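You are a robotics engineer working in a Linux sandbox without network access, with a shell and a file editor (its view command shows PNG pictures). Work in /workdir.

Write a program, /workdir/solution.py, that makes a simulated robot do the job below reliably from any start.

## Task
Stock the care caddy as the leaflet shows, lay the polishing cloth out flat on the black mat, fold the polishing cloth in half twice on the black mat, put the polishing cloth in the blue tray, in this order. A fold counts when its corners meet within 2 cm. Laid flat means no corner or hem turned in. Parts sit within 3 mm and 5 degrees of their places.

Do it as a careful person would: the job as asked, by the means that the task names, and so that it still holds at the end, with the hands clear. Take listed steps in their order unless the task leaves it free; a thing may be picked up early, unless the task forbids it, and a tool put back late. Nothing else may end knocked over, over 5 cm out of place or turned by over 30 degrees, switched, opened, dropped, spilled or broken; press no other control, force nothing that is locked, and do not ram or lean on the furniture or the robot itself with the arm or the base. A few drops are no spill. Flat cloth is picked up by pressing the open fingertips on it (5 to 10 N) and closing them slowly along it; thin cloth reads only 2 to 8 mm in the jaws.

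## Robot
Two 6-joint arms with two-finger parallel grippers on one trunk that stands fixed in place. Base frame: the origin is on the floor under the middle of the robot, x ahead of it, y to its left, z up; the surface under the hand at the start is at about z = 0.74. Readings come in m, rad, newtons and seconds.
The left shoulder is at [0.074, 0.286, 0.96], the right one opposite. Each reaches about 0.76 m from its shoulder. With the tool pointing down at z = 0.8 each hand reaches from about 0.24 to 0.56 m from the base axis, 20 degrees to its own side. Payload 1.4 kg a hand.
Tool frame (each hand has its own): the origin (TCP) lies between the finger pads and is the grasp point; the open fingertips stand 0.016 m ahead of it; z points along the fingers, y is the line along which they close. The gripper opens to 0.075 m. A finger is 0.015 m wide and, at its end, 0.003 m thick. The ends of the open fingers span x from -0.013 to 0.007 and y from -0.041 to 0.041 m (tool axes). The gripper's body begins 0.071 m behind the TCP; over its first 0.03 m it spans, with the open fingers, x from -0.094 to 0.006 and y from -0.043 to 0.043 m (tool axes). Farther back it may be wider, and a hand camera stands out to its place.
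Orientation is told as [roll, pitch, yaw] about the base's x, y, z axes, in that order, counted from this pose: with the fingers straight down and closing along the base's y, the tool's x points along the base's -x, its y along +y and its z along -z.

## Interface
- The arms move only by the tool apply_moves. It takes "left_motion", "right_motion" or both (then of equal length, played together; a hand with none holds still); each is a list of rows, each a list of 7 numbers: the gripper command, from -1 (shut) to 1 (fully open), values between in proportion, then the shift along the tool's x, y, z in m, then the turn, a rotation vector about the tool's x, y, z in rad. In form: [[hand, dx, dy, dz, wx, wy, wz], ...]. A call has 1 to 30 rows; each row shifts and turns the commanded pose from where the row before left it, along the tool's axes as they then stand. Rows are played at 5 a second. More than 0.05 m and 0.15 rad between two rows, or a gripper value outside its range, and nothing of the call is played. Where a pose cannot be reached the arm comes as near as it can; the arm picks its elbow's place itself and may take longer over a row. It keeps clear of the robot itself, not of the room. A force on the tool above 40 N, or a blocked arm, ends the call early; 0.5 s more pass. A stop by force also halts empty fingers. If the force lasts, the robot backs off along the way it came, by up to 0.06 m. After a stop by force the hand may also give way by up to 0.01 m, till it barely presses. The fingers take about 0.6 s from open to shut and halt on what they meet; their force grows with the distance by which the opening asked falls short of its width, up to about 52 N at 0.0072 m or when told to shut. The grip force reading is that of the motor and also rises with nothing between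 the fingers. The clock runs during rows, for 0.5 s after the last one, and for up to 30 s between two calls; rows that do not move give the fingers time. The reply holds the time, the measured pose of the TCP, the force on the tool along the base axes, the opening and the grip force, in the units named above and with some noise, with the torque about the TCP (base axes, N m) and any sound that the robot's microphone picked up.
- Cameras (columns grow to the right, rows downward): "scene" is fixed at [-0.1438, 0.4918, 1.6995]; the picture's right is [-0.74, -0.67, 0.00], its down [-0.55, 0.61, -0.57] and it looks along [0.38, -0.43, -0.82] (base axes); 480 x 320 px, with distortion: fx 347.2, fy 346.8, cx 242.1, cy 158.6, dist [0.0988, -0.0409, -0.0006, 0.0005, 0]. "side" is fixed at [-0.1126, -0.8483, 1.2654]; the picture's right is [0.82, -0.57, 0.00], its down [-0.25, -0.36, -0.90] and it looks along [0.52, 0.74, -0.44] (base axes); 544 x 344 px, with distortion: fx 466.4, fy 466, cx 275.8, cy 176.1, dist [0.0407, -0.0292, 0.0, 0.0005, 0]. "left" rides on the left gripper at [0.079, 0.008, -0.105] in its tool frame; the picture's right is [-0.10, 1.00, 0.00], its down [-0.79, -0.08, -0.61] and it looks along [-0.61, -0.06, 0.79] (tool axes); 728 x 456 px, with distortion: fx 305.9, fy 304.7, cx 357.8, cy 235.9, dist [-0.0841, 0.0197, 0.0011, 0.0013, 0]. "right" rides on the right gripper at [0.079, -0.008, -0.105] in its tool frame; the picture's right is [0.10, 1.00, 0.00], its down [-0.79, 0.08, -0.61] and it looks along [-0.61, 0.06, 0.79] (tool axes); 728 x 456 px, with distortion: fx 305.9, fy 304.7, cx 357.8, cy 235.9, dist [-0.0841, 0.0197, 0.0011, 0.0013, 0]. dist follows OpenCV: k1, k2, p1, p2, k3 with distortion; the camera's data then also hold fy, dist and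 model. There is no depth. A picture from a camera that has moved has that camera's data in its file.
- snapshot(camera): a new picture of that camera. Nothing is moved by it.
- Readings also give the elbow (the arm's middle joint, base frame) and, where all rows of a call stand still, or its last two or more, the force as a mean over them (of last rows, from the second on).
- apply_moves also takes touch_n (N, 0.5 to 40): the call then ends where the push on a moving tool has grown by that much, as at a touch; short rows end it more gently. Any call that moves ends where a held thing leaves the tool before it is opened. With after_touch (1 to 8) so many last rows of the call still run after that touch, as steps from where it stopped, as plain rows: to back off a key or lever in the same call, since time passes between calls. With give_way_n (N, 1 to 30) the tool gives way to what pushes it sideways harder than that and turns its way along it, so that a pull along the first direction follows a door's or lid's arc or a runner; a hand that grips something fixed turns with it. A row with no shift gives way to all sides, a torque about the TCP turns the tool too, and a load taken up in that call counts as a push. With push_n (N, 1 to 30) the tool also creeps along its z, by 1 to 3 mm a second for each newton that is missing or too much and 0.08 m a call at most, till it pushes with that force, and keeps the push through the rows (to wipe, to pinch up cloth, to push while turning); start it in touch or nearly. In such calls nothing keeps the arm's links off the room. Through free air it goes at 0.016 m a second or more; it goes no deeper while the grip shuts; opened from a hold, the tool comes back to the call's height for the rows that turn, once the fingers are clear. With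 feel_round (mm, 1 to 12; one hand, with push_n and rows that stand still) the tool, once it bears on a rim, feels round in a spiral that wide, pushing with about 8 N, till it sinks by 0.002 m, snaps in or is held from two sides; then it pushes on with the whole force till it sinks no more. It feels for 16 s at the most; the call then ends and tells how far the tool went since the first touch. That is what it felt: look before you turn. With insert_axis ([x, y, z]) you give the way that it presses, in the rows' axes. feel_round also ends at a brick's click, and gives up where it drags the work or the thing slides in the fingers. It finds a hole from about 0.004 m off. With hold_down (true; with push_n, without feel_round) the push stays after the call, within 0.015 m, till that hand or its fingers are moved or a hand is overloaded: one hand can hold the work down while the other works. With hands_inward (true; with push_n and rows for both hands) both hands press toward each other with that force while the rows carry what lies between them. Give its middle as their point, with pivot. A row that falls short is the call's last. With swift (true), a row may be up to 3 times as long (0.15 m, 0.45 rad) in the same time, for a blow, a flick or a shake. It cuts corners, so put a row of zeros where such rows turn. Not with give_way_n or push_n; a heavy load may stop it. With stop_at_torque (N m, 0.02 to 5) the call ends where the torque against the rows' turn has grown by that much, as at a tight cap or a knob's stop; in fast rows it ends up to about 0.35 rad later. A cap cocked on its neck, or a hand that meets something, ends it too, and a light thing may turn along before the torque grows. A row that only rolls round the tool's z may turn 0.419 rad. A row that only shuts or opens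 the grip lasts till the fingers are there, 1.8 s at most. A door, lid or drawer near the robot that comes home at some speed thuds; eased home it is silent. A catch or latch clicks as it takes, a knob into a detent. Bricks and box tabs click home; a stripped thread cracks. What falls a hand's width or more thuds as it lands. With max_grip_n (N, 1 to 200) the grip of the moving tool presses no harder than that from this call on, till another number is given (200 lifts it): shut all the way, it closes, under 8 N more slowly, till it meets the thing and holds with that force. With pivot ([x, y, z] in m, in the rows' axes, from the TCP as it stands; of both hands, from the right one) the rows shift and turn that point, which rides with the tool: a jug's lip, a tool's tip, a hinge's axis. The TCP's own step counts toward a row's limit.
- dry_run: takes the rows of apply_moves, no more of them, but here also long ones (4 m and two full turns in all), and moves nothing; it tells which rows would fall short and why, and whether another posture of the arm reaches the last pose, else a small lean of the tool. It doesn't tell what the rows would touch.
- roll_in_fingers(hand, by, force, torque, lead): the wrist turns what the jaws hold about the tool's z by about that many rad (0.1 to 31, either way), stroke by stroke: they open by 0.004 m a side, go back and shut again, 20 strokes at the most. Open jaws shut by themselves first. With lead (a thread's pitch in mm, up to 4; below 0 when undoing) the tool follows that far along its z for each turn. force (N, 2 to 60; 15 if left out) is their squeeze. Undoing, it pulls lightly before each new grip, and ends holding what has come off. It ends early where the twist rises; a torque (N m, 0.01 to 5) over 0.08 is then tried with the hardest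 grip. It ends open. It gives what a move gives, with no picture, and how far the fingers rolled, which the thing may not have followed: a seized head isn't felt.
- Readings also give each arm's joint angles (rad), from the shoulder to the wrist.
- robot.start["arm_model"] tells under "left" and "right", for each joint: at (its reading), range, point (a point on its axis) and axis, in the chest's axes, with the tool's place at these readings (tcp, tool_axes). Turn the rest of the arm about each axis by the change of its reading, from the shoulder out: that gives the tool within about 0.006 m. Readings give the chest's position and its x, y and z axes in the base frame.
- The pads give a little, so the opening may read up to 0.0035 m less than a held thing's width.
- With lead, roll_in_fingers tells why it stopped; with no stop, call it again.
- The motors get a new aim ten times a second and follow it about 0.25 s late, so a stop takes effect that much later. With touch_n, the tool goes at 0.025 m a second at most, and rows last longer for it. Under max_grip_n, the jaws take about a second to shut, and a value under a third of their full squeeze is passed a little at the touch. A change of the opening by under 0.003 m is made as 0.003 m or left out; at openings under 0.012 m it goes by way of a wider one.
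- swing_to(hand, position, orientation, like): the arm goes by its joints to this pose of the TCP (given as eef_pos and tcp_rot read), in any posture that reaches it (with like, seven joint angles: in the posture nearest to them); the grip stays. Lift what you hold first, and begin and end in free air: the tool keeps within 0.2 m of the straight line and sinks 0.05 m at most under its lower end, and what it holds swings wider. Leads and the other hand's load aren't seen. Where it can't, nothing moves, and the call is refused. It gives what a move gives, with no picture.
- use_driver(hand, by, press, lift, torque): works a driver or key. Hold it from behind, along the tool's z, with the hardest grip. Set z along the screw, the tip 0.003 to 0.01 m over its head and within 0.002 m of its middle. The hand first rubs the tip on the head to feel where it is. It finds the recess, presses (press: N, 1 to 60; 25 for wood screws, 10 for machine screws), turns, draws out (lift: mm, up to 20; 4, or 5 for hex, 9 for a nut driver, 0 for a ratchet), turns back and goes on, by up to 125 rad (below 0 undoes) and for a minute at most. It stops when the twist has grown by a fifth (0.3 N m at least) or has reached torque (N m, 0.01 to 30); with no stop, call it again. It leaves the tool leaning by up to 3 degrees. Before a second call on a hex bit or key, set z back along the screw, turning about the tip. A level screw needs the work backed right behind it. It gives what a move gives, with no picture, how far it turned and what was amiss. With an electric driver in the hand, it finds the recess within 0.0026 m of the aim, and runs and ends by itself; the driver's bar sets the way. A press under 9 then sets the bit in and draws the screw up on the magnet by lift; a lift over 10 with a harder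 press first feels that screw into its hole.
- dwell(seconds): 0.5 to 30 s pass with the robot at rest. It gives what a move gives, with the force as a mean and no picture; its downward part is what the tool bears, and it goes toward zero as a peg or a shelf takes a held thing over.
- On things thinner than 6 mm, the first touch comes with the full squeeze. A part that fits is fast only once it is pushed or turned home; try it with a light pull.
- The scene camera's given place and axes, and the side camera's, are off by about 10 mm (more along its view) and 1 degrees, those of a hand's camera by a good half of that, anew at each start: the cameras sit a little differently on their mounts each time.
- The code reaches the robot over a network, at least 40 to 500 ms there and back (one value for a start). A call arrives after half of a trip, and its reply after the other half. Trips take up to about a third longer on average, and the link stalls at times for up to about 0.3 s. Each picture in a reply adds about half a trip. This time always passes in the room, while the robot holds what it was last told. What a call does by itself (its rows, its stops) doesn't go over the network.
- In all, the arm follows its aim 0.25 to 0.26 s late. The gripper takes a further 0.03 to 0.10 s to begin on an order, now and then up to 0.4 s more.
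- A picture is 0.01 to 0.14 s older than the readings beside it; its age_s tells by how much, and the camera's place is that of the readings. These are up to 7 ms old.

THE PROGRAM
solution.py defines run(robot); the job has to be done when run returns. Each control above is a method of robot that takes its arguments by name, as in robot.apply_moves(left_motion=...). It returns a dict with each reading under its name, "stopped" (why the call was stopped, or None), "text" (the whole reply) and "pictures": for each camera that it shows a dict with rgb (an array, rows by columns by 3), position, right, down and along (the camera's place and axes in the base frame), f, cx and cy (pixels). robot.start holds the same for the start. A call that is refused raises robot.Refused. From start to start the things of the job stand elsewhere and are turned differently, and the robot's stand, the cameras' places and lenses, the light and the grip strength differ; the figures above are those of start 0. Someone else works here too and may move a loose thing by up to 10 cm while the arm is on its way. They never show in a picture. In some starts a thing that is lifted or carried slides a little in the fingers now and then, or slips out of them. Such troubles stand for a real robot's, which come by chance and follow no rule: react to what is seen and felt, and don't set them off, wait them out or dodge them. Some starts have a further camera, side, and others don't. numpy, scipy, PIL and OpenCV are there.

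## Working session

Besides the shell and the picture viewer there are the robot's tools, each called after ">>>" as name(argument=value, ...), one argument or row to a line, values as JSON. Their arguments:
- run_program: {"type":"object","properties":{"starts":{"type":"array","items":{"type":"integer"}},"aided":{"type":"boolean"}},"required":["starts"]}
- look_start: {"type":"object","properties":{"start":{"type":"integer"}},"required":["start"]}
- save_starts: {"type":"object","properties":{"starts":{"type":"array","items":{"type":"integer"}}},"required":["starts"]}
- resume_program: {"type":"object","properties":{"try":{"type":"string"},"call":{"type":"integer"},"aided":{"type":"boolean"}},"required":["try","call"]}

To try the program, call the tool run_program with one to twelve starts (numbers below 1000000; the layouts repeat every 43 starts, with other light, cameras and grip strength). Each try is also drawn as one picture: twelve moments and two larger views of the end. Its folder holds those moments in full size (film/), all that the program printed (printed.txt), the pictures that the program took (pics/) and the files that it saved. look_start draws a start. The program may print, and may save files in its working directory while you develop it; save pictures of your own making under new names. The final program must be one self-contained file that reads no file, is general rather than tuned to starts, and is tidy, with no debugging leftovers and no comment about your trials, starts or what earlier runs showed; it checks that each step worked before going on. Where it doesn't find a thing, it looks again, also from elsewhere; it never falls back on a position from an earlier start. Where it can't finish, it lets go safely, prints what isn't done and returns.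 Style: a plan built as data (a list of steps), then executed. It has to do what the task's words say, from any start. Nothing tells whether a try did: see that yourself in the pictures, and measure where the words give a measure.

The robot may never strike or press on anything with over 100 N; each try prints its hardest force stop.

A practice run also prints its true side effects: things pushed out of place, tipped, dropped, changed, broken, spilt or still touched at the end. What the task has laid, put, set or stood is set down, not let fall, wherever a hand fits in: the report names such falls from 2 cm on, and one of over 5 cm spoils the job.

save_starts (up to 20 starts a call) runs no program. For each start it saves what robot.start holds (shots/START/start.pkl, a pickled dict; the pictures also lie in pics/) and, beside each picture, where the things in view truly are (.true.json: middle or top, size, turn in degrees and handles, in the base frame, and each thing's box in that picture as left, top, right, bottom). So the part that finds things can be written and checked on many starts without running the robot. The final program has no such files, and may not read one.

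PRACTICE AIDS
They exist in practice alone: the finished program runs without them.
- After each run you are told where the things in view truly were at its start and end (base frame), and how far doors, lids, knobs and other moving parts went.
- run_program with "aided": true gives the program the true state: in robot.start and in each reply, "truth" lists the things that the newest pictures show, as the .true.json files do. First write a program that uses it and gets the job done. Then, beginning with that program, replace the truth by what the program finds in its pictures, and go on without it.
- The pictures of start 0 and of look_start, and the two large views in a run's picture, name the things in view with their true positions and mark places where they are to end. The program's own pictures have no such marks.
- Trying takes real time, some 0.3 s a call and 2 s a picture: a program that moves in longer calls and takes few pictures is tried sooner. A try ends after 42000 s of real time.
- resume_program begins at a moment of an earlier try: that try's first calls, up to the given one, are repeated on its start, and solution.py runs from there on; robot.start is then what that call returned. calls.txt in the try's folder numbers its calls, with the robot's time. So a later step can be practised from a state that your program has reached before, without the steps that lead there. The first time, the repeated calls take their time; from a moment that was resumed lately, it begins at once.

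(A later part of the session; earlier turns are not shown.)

View /workdir/view/a.png

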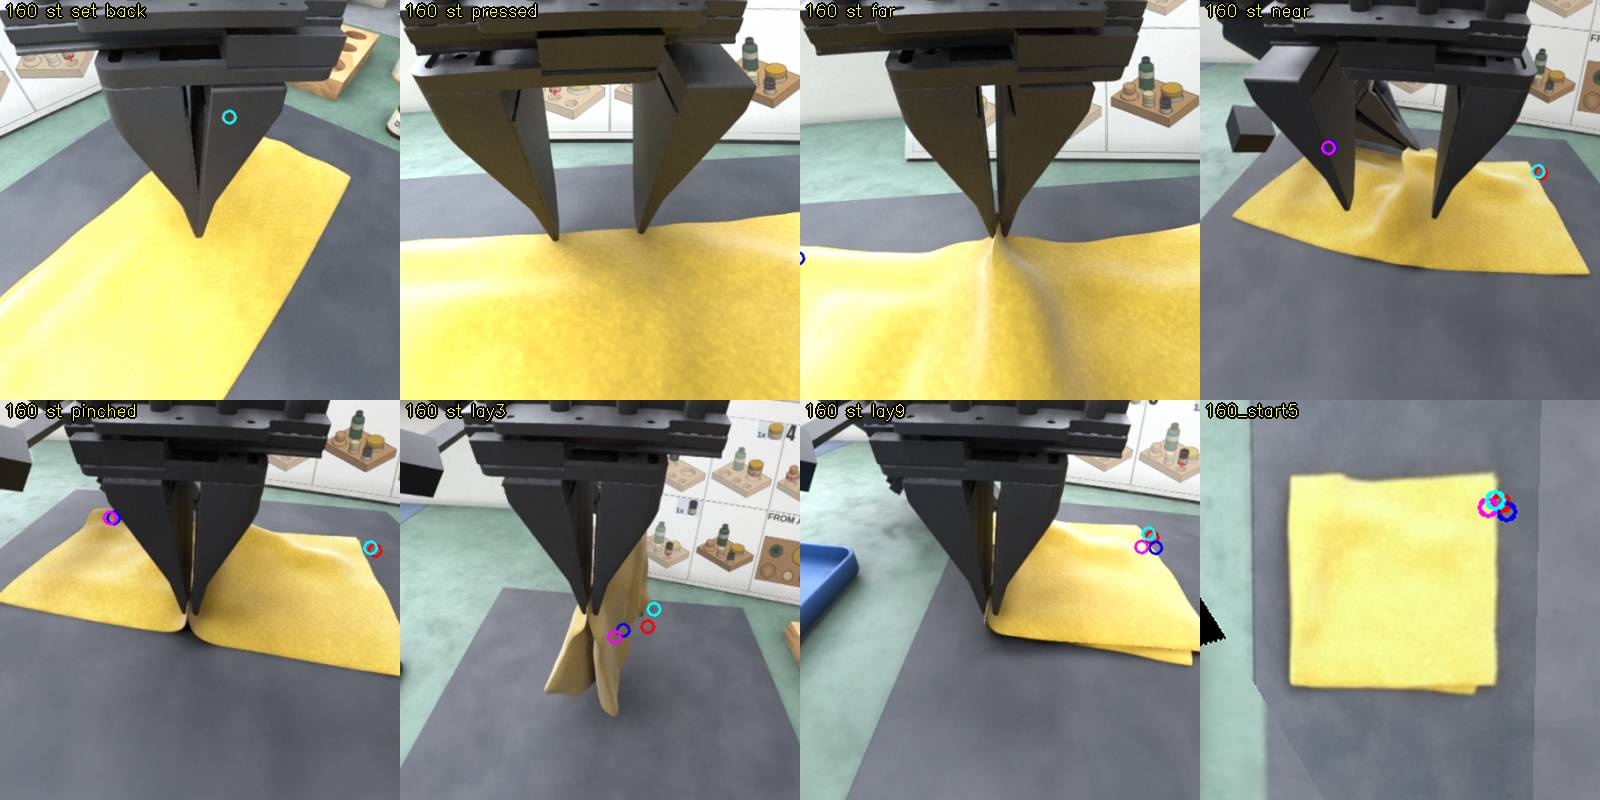

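```bash
cd /workdir && wc -l src/*.py && cat src/l_folding.py
```

```text
   170 src/a_base.py
   187 src/b_motion.py
   202 src/c_view.py
   213 src/d_landmarks.py
   106 src/e_calibration.py
    87 src/e_room.py
   242 src/f_cell.py
   143 src/g_cloth_sight.py
   254 src/h_cloth_hands.py
   153 src/i_part_sight.py
   425 src/j_stocking.py
   272 src/k_spreading.py
   295 src/l_folding.py
    73 src/m_plan.py
  2822 total


def rolled(axes, toward, roll):
    """These axes, tipped so that the fingers point that way by this angle, or by each of several."""
    return rot(np.multiply.outer(roll, np.cross(toward, UP))) @ axes


class Folding(Spreading):
    """Folding the flat cloth twice, and putting it away."""

    # The way of the fingers as they lay the doubled cloth down, as (distance before the end, height, roll).
    LAYING = [(0.215, 0.18, 0.35), (0.215, 0.14, 0.7), (0.13, 0.11, 0.7), (0.07, 0.07, 0.6), (0.03, 0.032, 0.5), (0.0, 0.012, 0.4)]
    HEMS, HEM_WIDTH, HEM_INSET = {"left": [2, 3], "right": [0, 1]}, 0.038, 0.017
    EDGE_ROLL, JAWS = 1.05, 0.045
    HEEL, ASIDE = FINGER_TIP[0], 0.96

    def is_halved(self):
        quad = self.quad
        return self.on_mat() and quad.fill > 0.93 and 0.13 < quad.box.min() < 0.156 and 0.275 < quad.size[1] < 0.3

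    def is_bundle(self):
        """Whether the cloth has about the shape that two folds give it."""
        return 0.015 < self.seen.area < 0.024 and self.quad.fill > 0.78 and self.quad.box.max() < 0.18

    def is_quartered(self):
        return self.is_bundle() and self.on_mat() and self.quad.fill > 0.92 and self.quad.box.max() < 0.153

    def in_tray_axes(self, points):
        return apply(inverse(level_frame(self.cell.tray.place)), points)[..., :2]

    def is_over_tray(self):
        return self.is_bundle() and np.abs(self.in_tray_axes(self.seen.middle)).max() < 0.07

    def is_in_tray(self):
        return self.is_bundle() and np.abs(self.in_tray_axes(self.seen.outline)).max() < Tray.half[0] + 0.003

    def edge_middle(self, side, near, inward):
        """The middle of the cloth's edge near a point, from a close picture."""
        cloth, across = self.close_up(side, near + 0.04 * inward, 0.2), np.cross(UP, inward)
        offsets = cloth.outline[cloth.free] - near
        depth, aside = offsets @ inward, offsets @ across
        edge = (np.abs(aside) < 0.045) & (np.abs(depth) < 0.045)
        start = np.median(depth[edge]) if edge.sum() > 10 else np.nan
        ends = [(np.abs(depth - start - 0.05) < 0.028) & (sign * aside > 0.03) for sign in (-1, 1)]
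        if min(end.sum() for end in ends) < 15:
            raise Hindered("the cloth is not where it was seen")
        right, left = [np.polyfit(depth[end] - start, aside[end], 1)[1] for end in ends]
        return at_height(near + start * inward + (left + right) / 2 * across, MAT_Z)

    def let_slip(self, sides, way, wipe=0.038):
        """Opens the fingers a little, and draws them off the cloth's edge so that they lay it flat."""
        self.cell.set_grips(dict.fromkeys(sides, grip_for(0.018)), 3)
        self.cell.shift(dict.fromkeys(sides, wipe * way), speed=0.06)
        self.lift_off(sides)

    def hem_tracks(self, side, hem):
        """Tracks on which a hand lifts the cloth by the middle of a side hem, and lays it down square to the robot."""
        cell, quad, sign = self.cell, self.quad, self.hands[side].sign
        inward = level(quad.yaw - sign * math.pi / 2)
        point = at_height(hem + self.HEM_INSET * inward, MAT_Z)
        end = np.array([max(self.middle[0] - 0.135, XE), self.best_place()[1] + sign * (apart(point, quad.middle) + 0.005), MAT_Z])
        stations = [(point + rise * UP, quad.yaw, 0.0) for rise in (0.07, 0.13, 0.18)]
        stations += [(end + [back, 0, rise], 0.0, roll) for back, rise, roll in self.LAYING]
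        tracks = []
        for askew, lean in itertools.product((0.0, 0.2, 0.4), (0.15, 0.27, 0.0)):
            turn = -sign * (math.pi / 2 - askew)
            first = with_tips_at(point, tool_axes(quad.yaw + turn, lean))
            if cell.room_at(side, first, self.HEM_WIDTH) > 0.002:
                poses = [cell.leaning(side, spot, rolled(tool_axes(yaw + turn, lean), level(0.0), roll), width=0.01) for spot, yaw, roll in stations]
                if not any(pose is None for pose in poses):
                    tracks.append(Track(side, Grasp(point, inward), 3 * askew + abs(lean - 0.15), [first] + poses))
        return tracks

    def pinch_hems(self, tracks):
        """Each hand pinches its hem in the middle; one that misses tries again."""
        self.hover({track.side: track.poses[0] for track in tracks}, self.HEM_WIDTH, 0.11)
        for _ in range(3):
            poses = {}
            for track in tracks:
                middle = self.edge_middle(track.side, track.grasp.point, track.grasp.inward)
                poses[track.side] = with_tips_at(middle + self.HEM_INSET * track.grasp.inward + SPARE * level(self.quad.yaw), track.poses[0][:3, :3])
            held = self.pinch(poses, self.HEM_WIDTH, self.FORCE, 0.022)
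            tracks = [track for track in tracks if track.side not in held]
            if not tracks:
                return
            self.cell.move({track.side: self.cell.above(track.side, track.poses[0], 0.09) for track in tracks},
                           {track.side: grip_for(self.HEM_WIDTH) for track in tracks}, rest=2)
        raise Hindered("the cloth did not come up in the fingers")

    def fold_once(self):
        """Both hands lift the cloth by the middles of its side hems, and lay it down with the fold toward the robot."""
        team = self.pick(self.teams({side: self.hem_tracks(side, self.quad.corners[self.HEMS[side]].mean(axis=0)) for side in SIDES}, 8))
        self.pinch_hems(team); stage(self, SIDES, 'pinched')
        spare = (apart(*[self.cell.tips(side) for side in SIDES]) - apart(*[track.grasp.point for track in team])) / 2
        ways = {track.side: [shifted(pose, -spare * track.grasp.inward) for pose in track.poses[1:]] for track in team}
        for a, b in itertools.pairwise([0] + STOPS + [9]): self.carry({s: w[a:b] for s, w in ways.items()}); stage(self, SIDES, f'lay{b}')
        self.let_slip(SIDES, level(math.pi))

    def tilted(self, points, inward, roll, leans=(0.17, 0.35, 0.0, 0.52, -0.17), width=0.02):
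        """The left hand's axes, rolled toward inward by as nearly this much as it can, with which it can be at all these points."""
        changes, leans = np.radians(np.arange(-45, 61, 5)), np.array(leans)
        axes = np.array([rolled(tool_axes(heading(inward) + math.pi / 2, lean), inward, roll + changes) for lean in leans])
        fitting = np.all([self.cell.room_at("left", with_tips_at(point, axes), width) > 0.003 for point in np.atleast_2d(points)], axis=0)
        if not fitting.any():
            raise Hindered("the hands cannot get at the cloth there")
        costs = np.abs(changes) + 0.6 * np.abs(leans - leans[0])[:, None]
        return axes[fitting][np.argmin(costs[fitting])]

    def sight_corner(self, side, i):
        """A corner of the cloth, as this hand's camera shows it from where it is."""
        near = self.quad.corners[i]
        corner = self.close_up(side, near, 0.12).corner(near, self.quad.inwards[i], 0.033)
        if corner is None:
            raise Hindered("the cloth is not where it was seen")
        say('   corner', i, I(corner - near), 'less truth', nearest_truth(corner))
        return at_height(corner, MAT_Z)

    @staticmethod
    def astride(edge, axes, width):
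        """The pose with these axes whose lower fingertip is at this point."""
        return with_tips_at(edge - (width / 2 + 0.003) * axes[:, 1], axes)

    def set_back(self, ahead):
        """Draws the upper layer a little toward the fold, which bares a strip of the lower one at the far edge."""
        cell, start = self.cell, at_height(self.quad.middle - 0.02 * ahead, MAT_Z)
        track, = self.pick([team for side in SIDES for team in self.teams({side: self.strokes(side, start, start - 0.02 * ahead)})], 0.0)
        side = track.side
        self.hover({side: track.poses[0]}, 0.0, 0.035)
        self.touch({side: track.poses[0]}, 2.0)
        end = cell.tips(side) - STRIP * ahead; stage(self, [side], 'touched')
        for _ in range(5):
            short = (cell.tips(side) - end) @ ahead
            if short < 0.0015:
                break
            cell.shift({side: -min(short, 0.005) * ahead}, speed=0.03, push_n=2.0)
        say('   set back', side, I(cell.tips(side) - end)); self.lift_off([side]); stage(self, [side], 'set back')

    def edge_beyond(self, heel, ahead):
        """How far the cloth's far edge lies beyond the left fingers' heels, as they stand on it or next to it."""
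        cloth = Footprint([self.cell.look("left")], heel, 0.06, heel[2], step=0.0005)
        depth, aside = (cloth.outline[cloth.free] - heel).dot(np.column_stack([ahead, np.cross(UP, ahead)])).T
        near = (np.abs(aside) < 0.04) & (np.abs(depth) < 0.03)
        if near.sum() < 30:
            raise Hindered("the cloth is not where it was seen")
        say('      edge', I(np.percentile(depth[near], [5, 30, 50, 70, 95]) * 10))
        return np.percentile(depth[near], 30)

    def stand_on_edge(self, pose, ahead, inset):
        """Sets the left fingers' heels down lightly, again and again till they stand this far inside the edge and in line with the pose."""
        cell, hand, left, aim = self.cell, self.hands["left"], np.cross(UP, ahead), pose
        for again in range(4):
            if again:
                cell.move({"left": raised(cell.pose("left"), 0.014)}, speed=0.1)
            self.approach({"left": aim})
            cell.rig.play({"left": [(hand.goal, hand.grip)] * 5}, push_n=2.0)
            heel = apply(cell.pose("left"), self.HEEL); tag('edge')
            deep, aside = self.edge_beyond(heel, ahead) - inset, (heel - apply(pose, self.HEEL)) @ left; tag('do')
            say('   stand', I(heel - apply(pose, self.HEEL)), 'deep', I(deep * 10), 'aside', I(aside * 10), 'tilt', I(cell.pose('left')[2, 1] - pose[2, 1]), 'F', hand.force.round(1))
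            if abs(deep) < 0.0015 and abs(aside) < 0.003:
                break
            aim = shifted(aim, 0.8 * (deep * ahead - aside * left))

    def right_end(self, far, ahead):
        """How far to the right of a point of the far edge the cloth reaches there."""
        left = np.cross(UP, ahead)
        cloth = self.close_up("right", far - 0.12 * left, 0.08)
        depth, aside = (cloth.outline[cloth.free] - far).dot(np.column_stack([ahead, left])).T
        return -np.min(aside[depth > -0.03], initial=0.0)

    def pinch_strip(self, far, near, ahead):
        """The left hand pinches the bare strip in its middle with the heels of its leaning fingers, and rolls out of the other's way."""
        cell, yaw, left = self.cell, heading(ahead), np.cross(UP, ahead)
        poses = [frame(axes, far - axes @ self.HEEL) for axes in tool_axes(yaw, np.radians(np.arange(FARLEAN, 43, 4)))]
        beyond = 0.02 * (level(cell.radial("left", far)) + UP)
        pose = next((pose for pose in poses if cell.room_at("left", shifted(pose, beyond), 0.04) > 0.002), None)
        if pose is None:
            raise Hindered("the hands cannot get at the cloth there")
        over = cell.above("left", shifted(pose, -0.02 * ahead), 0.09)
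        cell.travel({"left": over, "right": cell.stance("right", near + [0.03, -0.18, 0.16], yaw)}, {"left": self.HEM_WIDTH, "right": self.WIDTH}, rest=1)
        tag('st hover'); view = self.view_of_mat("left"); tag('do')
        slip = view.mount @ inverse(view.pose) @ view.tool; say('   lean', round(math.degrees(math.acos(-pose[2, 2]))), 'slip', I(tips_of(pose @ slip) - tips_of(pose)), I(rotvec((pose @ slip)[:3, :3] @ pose[:3, :3].T)))
        pose, inset = shifted(pose @ slip, -(INSIDE + 0.002) * ahead), INSIDE
        for _ in range(3):
            self.stand_on_edge(pose, ahead, inset)
            self.bear({"left": pose}, self.FORCE); stage(self, ["left"], 'pressed')
            tag('end'); before = self.right_end(far, ahead); tag('do')
            held = self.gather({"left": frame(pose[:3, :3], cell.pose("left")[:3, 3])}, self.HEM_WIDTH, 0.016); stage(self, ["left"], 'far')
            tag('end'); drawn = before - self.right_end(far, ahead); tag('do'); say('   held', held, 'end', I(before), 'drawn', I(drawn))
            if held and drawn > 0.007:
                tips = at_height(cell.tips("left"), MAT_Z + 0.018)
                return cell.move({"left": with_tips_at(tips, rolled(tool_axes(yaw, 0.12), -left, self.ASIDE))}, speed=0.1, rest=1)
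            if held:
                cell.shift({"left": -0.014 * ahead - 0.004 * UP}, speed=0.05, rest=1, persist=True)
            inset += 0.0 if held else 0.0025
            cell.set_grips({"left": grip_for(self.HEM_WIDTH)}, 3)
            cell.shift({"left": 0.025 * UP}, speed=0.1); stage(self, ["left"], 'again')
        raise Hindered("the cloth did not come up in the fingers")

    def pinch_fold(self, near, ahead):
        """The right hand pinches the fold midway between its ends."""
        cell, left, axes = self.cell, np.cross(UP, ahead), tool_axes(heading(ahead), NEARLEAN)
        for _ in range(2):
            cell.move({"right": with_tips_at(near + 0.065 * UP, axes)}, {"right": grip_for(self.WIDTH)}, rest=1)
            tag('st near'); cloth = self.close_up("right", near + 0.06 * ahead, 0.2); tag('do')
            ends = [self.tip_in(cloth, near + sign * 0.135 * left, sign * left - ahead) for sign in (-1, 1)]
            middle = np.mean(ends, axis=0)
            depth, aside = (cloth.outline[cloth.free] - middle).dot(np.column_stack([ahead, left])).T
            edge = np.median(depth[(np.abs(np.abs(aside) - 0.025) < 0.012) & (np.abs(depth) < 0.045)])
            band = np.abs(depth - edge - 0.11) < 0.012
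            say('   near', I(middle - near), 'edge', I(edge), 'ends', I(apart(*ends)), 'far ends', I([aside[band].min(), aside[band].max()]), 'hand', I(cell.tips('left') - middle))
            if self.pinch({"right": with_tips_at(at_height(middle + (edge + NEAR) * ahead, MAT_Z), axes)}, self.WIDTH, self.FORCE, 0.018):
                return
        raise Hindered("the cloth did not come up in the fingers")

    def fold_again(self):
        """Both hands lift the halved cloth by the middles of its long edges, and lay it down with the new fold toward the tray."""
        cell, ahead = self.cell, level(self.quad.yaw)
        far, near = [at_height(self.quad.corners[ends].mean(axis=0), MAT_Z) for ends in ([1, 2], [0, 3])]
        if STRIP: self.set_back(ahead)
        self.pinch_strip(far, near, ahead)
        self.mem = dict(near=near, ahead=ahead); checkpoint(self.cell, self); del self.mem; say('CK')
        self.pinch_fold(near, ahead); stage(self, ['right'], 'pinched')
        self.mem = dict(near=near, ahead=ahead); checkpoint(self.cell, self); del self.mem; say('CK')
        self.lay_over()

    def lay_over(self):
        cell, left = self.cell, level(math.pi / 2)
        poses = {side: cell.pose(side) for side in SIDES}
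        middle, span = np.mean([cell.tips(side) for side in SIDES], axis=0), cell.tips("left") - cell.tips("right")
        end = at_height([middle[0], np.clip(0.1, self.middle[1] - 0.01, self.middle[1] + 0.15)], MAT_Z)
        stations = [(at_height(middle, MAT_Z + rise), share) for rise, share in ((0.07, 0.0), (0.13, 0.0), (0.175, 0.5))]
        stations += [(end - min(back, RUN) * left + rise * UP, 1.0) for back, rise, _ in self.LAYING]
        ways = {}
        for side, pose in poses.items():
            turns = [rot(-share * heading(span) * UP) for _, share in stations]
            offset = self.hands[side].sign * (apart(span, np.zeros(3)) - SLACK) / 2 * level(heading(span))
            ways[side] = [cell.leaning(side, point + turn @ offset, rot(-share * self.quad.yaw * UP) @ pose[:3, :3], width=0.01) for (point, share), turn in zip(stations, turns)]
            say('   ', side, [None if p is None else round(math.degrees(gap(p, pose)[1])) for p in ways[side]])
        if any(pose is None for way in ways.values() for pose in way):
            raise Hindered("the hands cannot get at the cloth there")
        for a, b in itertools.pairwise([0, 3, 9]): self.carry({s: w[a:b] for s, w in ways.items()}); stage(self, ['right'], f'lay{b}')
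        self.let_slip(SIDES, left)

    def take_edge(self, edge, inward):
        """Slides the left hand's lower finger under the folded cloth's rounded edge, while the other comes straight down on it."""
        cell = self.cell
        axes = self.tilted([edge + depth * inward + 0.022 * UP for depth in (-0.01, 0.025)], inward, self.EDGE_ROLL, width=self.JAWS)
        over, before = [self.astride(edge - back * inward + rise * UP, axes, self.JAWS) for back, rise in ((0.03, 0.04), (0.02, 0.0))]
        cell.travel({"left": over}, {"left": self.JAWS})
        cell.move({"left": before}, speed=0.12, rest=1)
        stage(self, ["left"], 'before')
        slant, widths = abs(axes[:, 1] @ inward), np.linspace(self.JAWS, 0, 8)
        poses = [self.astride(edge + (UNDER - STROKE * slant * width) * inward - 0.002 * UP, axes, width) for width in widths]
        cell.move({"left": poses[0]}, speed=0.06, rest=1); stage(self, ["left"], 'under')
        cell.rig.play({"left": [(cell.arms["left"].reading_for(pose), grip_for(width)) for pose, width in zip(poses, widths)]})
        cell.set_grips({"left": -1.0}); stage(self, ["left"], 'shut')
        if not self.holds("left"):
            cell.move({"left": over}, {"left": grip_for(self.JAWS)})
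            raise Hindered("the cloth's edge did not come between the fingers")

    def find_tray(self):
        view = self.cell.look_at("left", self.cell.tray.place, 0.04, 0.26)
        self.cell.tray = self.cell.find(Tray, "left", [view], ndimage.binary_dilation(view.cached(clothiness) > 0.7, iterations=4))
        return view

    def find_in_tray(self):
        view = self.find_tray()
        self.seen = self.look_round(at_height(self.cell.tray.place, MAT_Z), [view])
        if self.seen.area < 0.006 or not self.seen.free.all():
            return self.find()
        self.quad = Quad(self.seen)

    def centre_in_tray(self):
        middle = at_height(self.cell.tray.place, MAT_Z)
        off = (self.seen.middle - middle) * [1, 1, 0]
        self.drag(["left"], self.seen.middle - 0.035 * unit(off), -off)

    def put_away(self):
        """The left hand takes the folded cloth by its second fold, and draws it over the rim into the tray."""
        cell, quad = self.cell, self.quad
        self.find_tray()
        inward, beside = level(quad.yaw - math.pi / 2), (quad.corners[3] - quad.corners[2]) / 2
        point = at_height(quad.corners[2] + beside, MAT_Z + 0.01)
        self.hover({"left": with_tips_at(point, self.tilted(point, inward, 0.0))}, 0.07, 0.09)
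        fold = self.sight_corner("left", 2) + beside
        along = level(wrap(cell.tray.place[2], math.pi / 2) + math.pi / 2)
        end = at_height(cell.tray.place, MAT_Z) + 0.06 * along
        stations = [(fold + 0.02 * inward + 0.045 * UP, inward, 0.9)] + [(end - back * along + rise * UP, -along, roll) for back, rise, roll in (
            (0.15, 0.055, 0.6), (0.05, 0.05, 0.3), (0.0, 0.03, 0.2), (0.0, 0.018, 0.2))]
        way = [with_tips_at(point, self.tilted(point, toward, roll)) for point, toward, roll in stations]
        self.take_edge(fold, inward)
        self.carry({"left": way[:2]}, 0.1); stage(self, ["left"], 'rim')
        self.carry({"left": way[2:]}, 0.1); stage(self, ["left"], 'in')
        cell.set_grips({"left": grip_for(0.03)}, 3)
        self.lift_off(["left"])
```

```bash
cd /workdir && cat src/h_cloth_hands.py
```

```text
class Grasp:
    """A place to pinch the cloth, the way into the cloth from there, and the tip that it was measured from."""

    def __init__(self, point, inward, tip=None):
        self.point, self.inward, self.tip = np.array(point, float), inward, tip


class Track:
    """One hand's way with the cloth: its poses from the pinch on, and how far it turns on the way."""

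    def __init__(self, side, grasp, cost, poses, turn=0.0):
        self.side, self.grasp, self.cost, self.poses, self.turn = side, grasp, cost, poses, turn
        self.bulk = None

    def inward(self):
        return rot(self.turn * UP) @ self.grasp.inward


class ClothHands:
    """Finding the cloth, and pinching, sliding and releasing it."""

    WIDTH, FORCE, DEPTH = 0.045, 7.0, 0.026

    def __init__(self, cell):
        self.cell, self.hands = cell, cell.hands
        self.seen = self.quad = None

    @property
    def middle(self):
        return at_height(self.cell.mat.place, MAT_Z)

    def on_ground(self, point):
        return at_height(point, self.cell.ground(point))

    def footprint(self, views, centre, half, step=0.001):
        things, walls = [[thing for name, thing in self.cell.room.things.items() if name in names] for names in ([*HOLES, "caddy"], ["leaflet"])]
        return Footprint(views, centre, half, self.cell.ground(centre) + 0.003, things, step, walls)

    def close_up(self, side, centre, half=0.1):
        return self.footprint([self.cell.look(side)], centre, half)

    @staticmethod
    def tip_in(cloth, near, outward, within=0.045):
        tip = cloth.outermost(near, outward, within)
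        if tip is None:
            raise Hindered("the cloth is not where it was seen")
        return tip

    def view_of_mat(self, side):
        """A picture, set right by the mat's edges where it shows them."""
        view, mat = self.cell.look(side), self.cell.mat
        cloth = ndimage.binary_dilation(view.cached(clothiness) > 0.7, iterations=6)
        seen = sight(view, mat, mat.place, (10, 5, 3), [0.008] * 3 + [0.015] * 3, cloth)
        if seen and seen[2] > 0.6:
            view.pose = view.tool @ nudge(seen[0]) @ view.mount
        return view

    def look_round(self, centre, views):
        """The cloth near this point, from as many more pictures as it takes to see all its edge."""
        side = "left" if centre[1] > self.middle[1] else "right"
        for back, yaw in [(0.16, -0.35), (0.13, 0.45), (0.05, -1.1), (0.05, 1.1)]:
            views = views + [self.cell.look_at(side, centre, back, 0.22, yaw)]
            cloth = self.footprint(views, centre, 0.26)
            if len(views) > 1 and cloth.free.all():
                break
        return cloth

    def find(self):
        """Looks for the cloth on the mat, and round the mat if it is not there."""
        cell, (x, y, _) = self.cell, self.middle
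        with contextlib.suppress(Hindered):
            cell.travel({side: cell.stance(side, [max(x - 0.06, 0.27), y + hand.sign * 0.21, 1.06], -hand.sign * 0.9)
                         for side, hand in self.hands.items()}, dict.fromkeys(SIDES, OPEN_WIDTH), rest=1)
        views = [self.view_of_mat(side) for side in SIDES]
        rough = self.footprint(views, self.middle, 0.56, 0.004)
        places = [rough.middle] * bool(rough.area > 0.006) + list(self.middle + [[0.12, 0.36, 0], [-0.1, 0.36, 0], [0, -0.3, 0], [-0.15, 0, 0]])
        for place in places:
            on_mat = cell.ground(place) == MAT_Z
            self.seen = self.footprint(views, place, 0.28)
            if not (on_mat and self.seen.area > 0.006 and self.seen.free.all()):
                self.seen = self.look_round(place, views * on_mat)
            if self.seen.area > 0.006:
                self.quad = Quad(self.seen)
                return
        raise Trouble("the polishing cloth was not found")

    def on_mat(self):
        return bool(np.all(np.abs(apply(inverse(level_frame(self.cell.mat.place)), self.seen.outline)[:, :2]) < MAT_HALF))

    def holds(self, side):
        return self.hands[side].grip < -0.9 and 0.0005 < self.hands[side].width < 0.03

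    def on_table(self, side, points, yaws, width):
        """For each yaw, the least lean (nan if there is none) at which both fingertips can stand on this point, or on each of several."""
        leans, fitting = np.radians([0, 8, 16, -8, 24, 32, -16, 40]), True
        for point in np.atleast_2d(points):
            poses = with_tips_at(point, tool_axes(np.asarray(yaws, float)[:, None], leans))
            beyond = shifted(poses, 0.025 * UP + 0.012 * level(self.cell.radial(side, point)))
            fitting &= (self.cell.room_at(side, poses, width + 0.005) > 0.002) & (self.cell.room_at(side, beyond, width) > 0.002)
        return np.where(fitting.any(axis=1), leans[fitting.argmax(axis=1)], np.nan)

    def options(self, side, points, ridge, width=WIDTH):
        """Ways to set the fingers on these points, as (cost, yaw, lean); best with the ridge between them along that heading."""
        radial = self.cell.radial(side, np.atleast_2d(points)[0])
        yaws = radial + wrap(ridge - radial + np.radians(np.arange(0, 360, 15)))
        return sorted((0.5 * abs(wrap(yaw - ridge, math.pi)) + 0.8 * abs(lean) + 0.1 * abs(yaw - radial), yaw, lean)
                      for yaw, lean in zip(yaws, self.on_table(side, points, yaws, width)) if np.isfinite(lean))

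    def along(self, side, stations, yaw, lean, turn):
        """Poses through stations (point, share of the turn done); the last stands on the table. None if out of reach."""
        poses = []
        for point, share in stations[:-1]:
            poses.append(self.cell.leaning(side, point, tool_axes(yaw + share * turn, lean * max(0.0, 1 - 2 * share))))
            if poses[-1] is None:
                return None
        end = stations[-1][0]
        last = self.on_table(side, end, [yaw + turn], 0.03)[0]
        if np.isfinite(last):
            return poses + [with_tips_at(end, tool_axes(yaw + turn, last))]
        last = self.cell.leaning(side, end + 0.008 * UP, tool_axes(yaw + turn), width=0.03)
        return None if last is None else poses + [last]

    def track(self, side, grasp, option, stations, turn=0.0):
        cost, yaw, lean = option
        poses = self.along(side, stations, yaw, lean, turn) if stations else []
        if poses is None:
            return None
        poses = [with_tips_at(grasp.point, tool_axes(yaw, lean))] + poses
        return Track(side, grasp, cost + 0.8 * math.acos(min(1.0, -poses[-1][2, 2])) + 3 * abs(poses[-1][2, 1]), poses, turn)

    def teams(self, tracks, count=3):
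        """The cheapest few choices (cost, a track for each hand that has any) in which the arms keep clear of each other."""
        waiting = {side: [Track(side, None, 0.0, [self.cell.home(side)])] for side in SIDES if side not in tracks}
        pairs = itertools.product(*[filter(None, {**tracks, **waiting}[side]) for side in SIDES])
        found = []
        for pair in sorted(pairs, key=lambda pair: pair[0].cost + pair[1].cost):
            for track in pair:
                track.bulk = track.bulk or self.cell.bulk_at(track.side, track.poses, self.WIDTH)
            if between(pair[0].bulk, pair[1].bulk).min() > 0.012:
                found.append((pair[0].cost + pair[1].cost, [track for track in pair if track.grasp]))
                if len(found) == count:
                    break
        return found

    def pick(self, teams, width=WIDTH):
        """The cheapest of these teams that the robot itself lets through."""
        for _, team in sorted(teams, key=lambda team: team[0])[:8]:
            closer = {track.side: [0, -0.015 * self.hands[track.side].sign * (len(team) - 1), 0] for track in team}
            if self.cell.can({track.side: [shifted(track.poses[0], closer[track.side])] + track.poses for track in team}, width):
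                return team
        raise Hindered("the hands cannot get at the cloth there")

    def hover(self, poses, width, height=0.065):
        """Brings the fingers over these poses at that width; a hand with none goes home."""
        cell = self.cell
        goals = {side: cell.above(side, poses[side], height) if side in poses else cell.home(side) for side in SIDES}
        cell.travel(goals, dict.fromkeys(poses, width), rest=1)

    def approach(self, poses):
        """Brings the fingertips exactly over these poses, close above the cloth."""
        self.cell.move({side: [raised(pose, 0.018), raised(pose, 0.009)] for side, pose in poses.items()}, speed=0.12, rest=1)
        self.cell.rig.trim(list(poses))

    def bear(self, poses, force):
        """Leans on both fingertips alike, with about this force."""
        for _ in range(2):
            goals = {}
            for side, pose in poses.items():
                hand, now = self.hands[side], self.cell.pose(side)
                over = hand.force[2] - force
                turn = rot((rotvec(pose[:3, :3] @ now[:3, :3].T) @ now[:3, 0]) * now[:3, 0])
                goals[side] = with_tips_at(tips_of(hand.goal) + np.clip(over / (1200 if over > 0 else 450), -0.012, 0.012) * UP, turn @ hand.goal[:3, :3])
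            self.cell.rig.go(goals, rest=1)

    def touch(self, poses, force):
        """Lets the shut fingertips creep down at these poses till they bear on the cloth."""
        self.approach(poses)
        self.cell.move({side: raised(pose, 0.002) for side, pose in poses.items()}, speed=0.12)
        self.cell.rig.play({side: [(self.hands[side].goal, -1.0)] * 4 for side in poses}, push_n=force)

    def gather(self, poses, width, lift):
        """Closes the pressed fingers slowly along the cloth, and lifts them from these poses. Returns the hands that hold it."""
        cell, hands = self.cell, {side: self.hands[side] for side in poses}
        grips = [grip_for(w) for w in np.linspace(width, 0.006, round(width / 0.009))] + [-1.0]
        for _ in range(2):
            if not cell.rig.play({side: [(hand.goal, grip) for grip in grips if grip <= max(hand.grip, -1.0)] for side, hand in hands.items()}):
                break
        cell.move({side: raised(pose, lift) if lift < 0.02 else cell.above(side, pose, lift) for side, pose in poses.items()}, dict.fromkeys(poses, -1.0), speed=0.12, persist=True)
        return [side for side in poses if self.holds(side)]

    def pinch(self, poses, width=WIDTH, force=FORCE, lift=0.04):
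        """Presses the open fingertips on the cloth, closes them and lifts a little. Returns the hands that hold it."""
        self.approach(poses)
        self.cell.move(poses, speed=0.12, rest=2)
        self.bear(poses, force)
        return self.gather(poses, width, lift)

    def carry(self, ways, speed=0.13):
        """Takes the hands through these poses, and on past any that they cannot quite reach."""
        while self.cell.move(ways, speed=speed, persist=True) and self.cell.rig.legs_left:
            ways = {side: way[-self.cell.rig.legs_left:] for side, way in ways.items()}

    def lower(self, sides):
        """Brings those of these hands that hold the cloth in the air over the mat, and down."""
        cell, ways = self.cell, {}
        for side in sides:
            point = cell.tips(side)
            if self.holds(side) and point[2] > MAT_Z + 0.03:
                spot = np.clip(point, np.maximum(self.middle - 0.16, [0.3, -1, 0]), self.middle + 0.16)
                ways[side] = [cell.stance(side, at_height(spot, z), heading(cell.pose(side)[:3, 1]) - math.pi / 2) for z in (point[2], MAT_Z + 0.008)]
        if ways:
            self.carry(ways)

    def lift_off(self, sides):
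        self.cell.move({side: self.cell.above(side, self.cell.pose(side), 0.06) for side in sides}, persist=True)

    def let_go(self, inwards, width=WIDTH, wipe=0.0):
        """Opens the fingers on the table, the inner one staying where it is; wipes outward by so much, and lifts them."""
        cell, paths = self.cell, {}
        self.lower(inwards)
        for side, inward in inwards.items():
            closing = cell.pose(side)[:3, 1] * [1, 1, 0]
            away = -width / 2 * (closing @ inward) * closing
            paths[side] = [(shifted(self.hands[side].goal, share * away), grip_for(share * width)) for share in (0.25, 0.5, 0.75, 1, 1)]
        if cell.rig.play(paths):
            cell.set_grips(dict.fromkeys(inwards, grip_for(width)), 3)
        if wipe:
            cell.shift({side: 0.006 * UP - wipe * inward for side, inward in inwards.items()}, speed=0.06)
        self.lift_off(inwards)

    def put_down(self):
        """Lowers whatever the hands hold to the mat, and opens them."""
        holding = [side for side in SIDES if self.holds(side)]
        if holding:
            self.let_go(dict.fromkeys(holding, np.zeros(3)))

    def strokes(self, side, start, end, yaw=None):
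        """Tracks on which the shut fingertips slide along the table from start to end, best at this yaw."""
        return [Track(side, Grasp(start, unit(start - end)), cost, [with_tips_at(point, tool_axes(yaw, lean)) for point in (start, end)])
                for cost, yaw, lean in self.options(side, [start, end], self.cell.radial(side, start) if yaw is None else yaw, 0.01)[:9]]

    def slide(self, team, force=4.0):
        """Presses the shut fingertips on the cloth and draws it along their tracks."""
        self.hover({track.side: track.poses[0] for track in team}, 0.0, 0.035)
        self.touch({track.side: track.poses[0] for track in team}, force)
        self.cell.shift({track.side: (track.poses[1] - track.poses[0])[:3, 3] for track in team}, speed=0.06, push_n=force)
        self.lift_off([track.side for track in team])

    def drag(self, sides, start, by):
        """One of these hands draws the cloth along from a point."""
        start = at_height(start, MAT_Z)
        self.slide(self.pick([team for side in sides for team in self.teams({side: self.strokes(side, start, start + by)})], 0.0))
```

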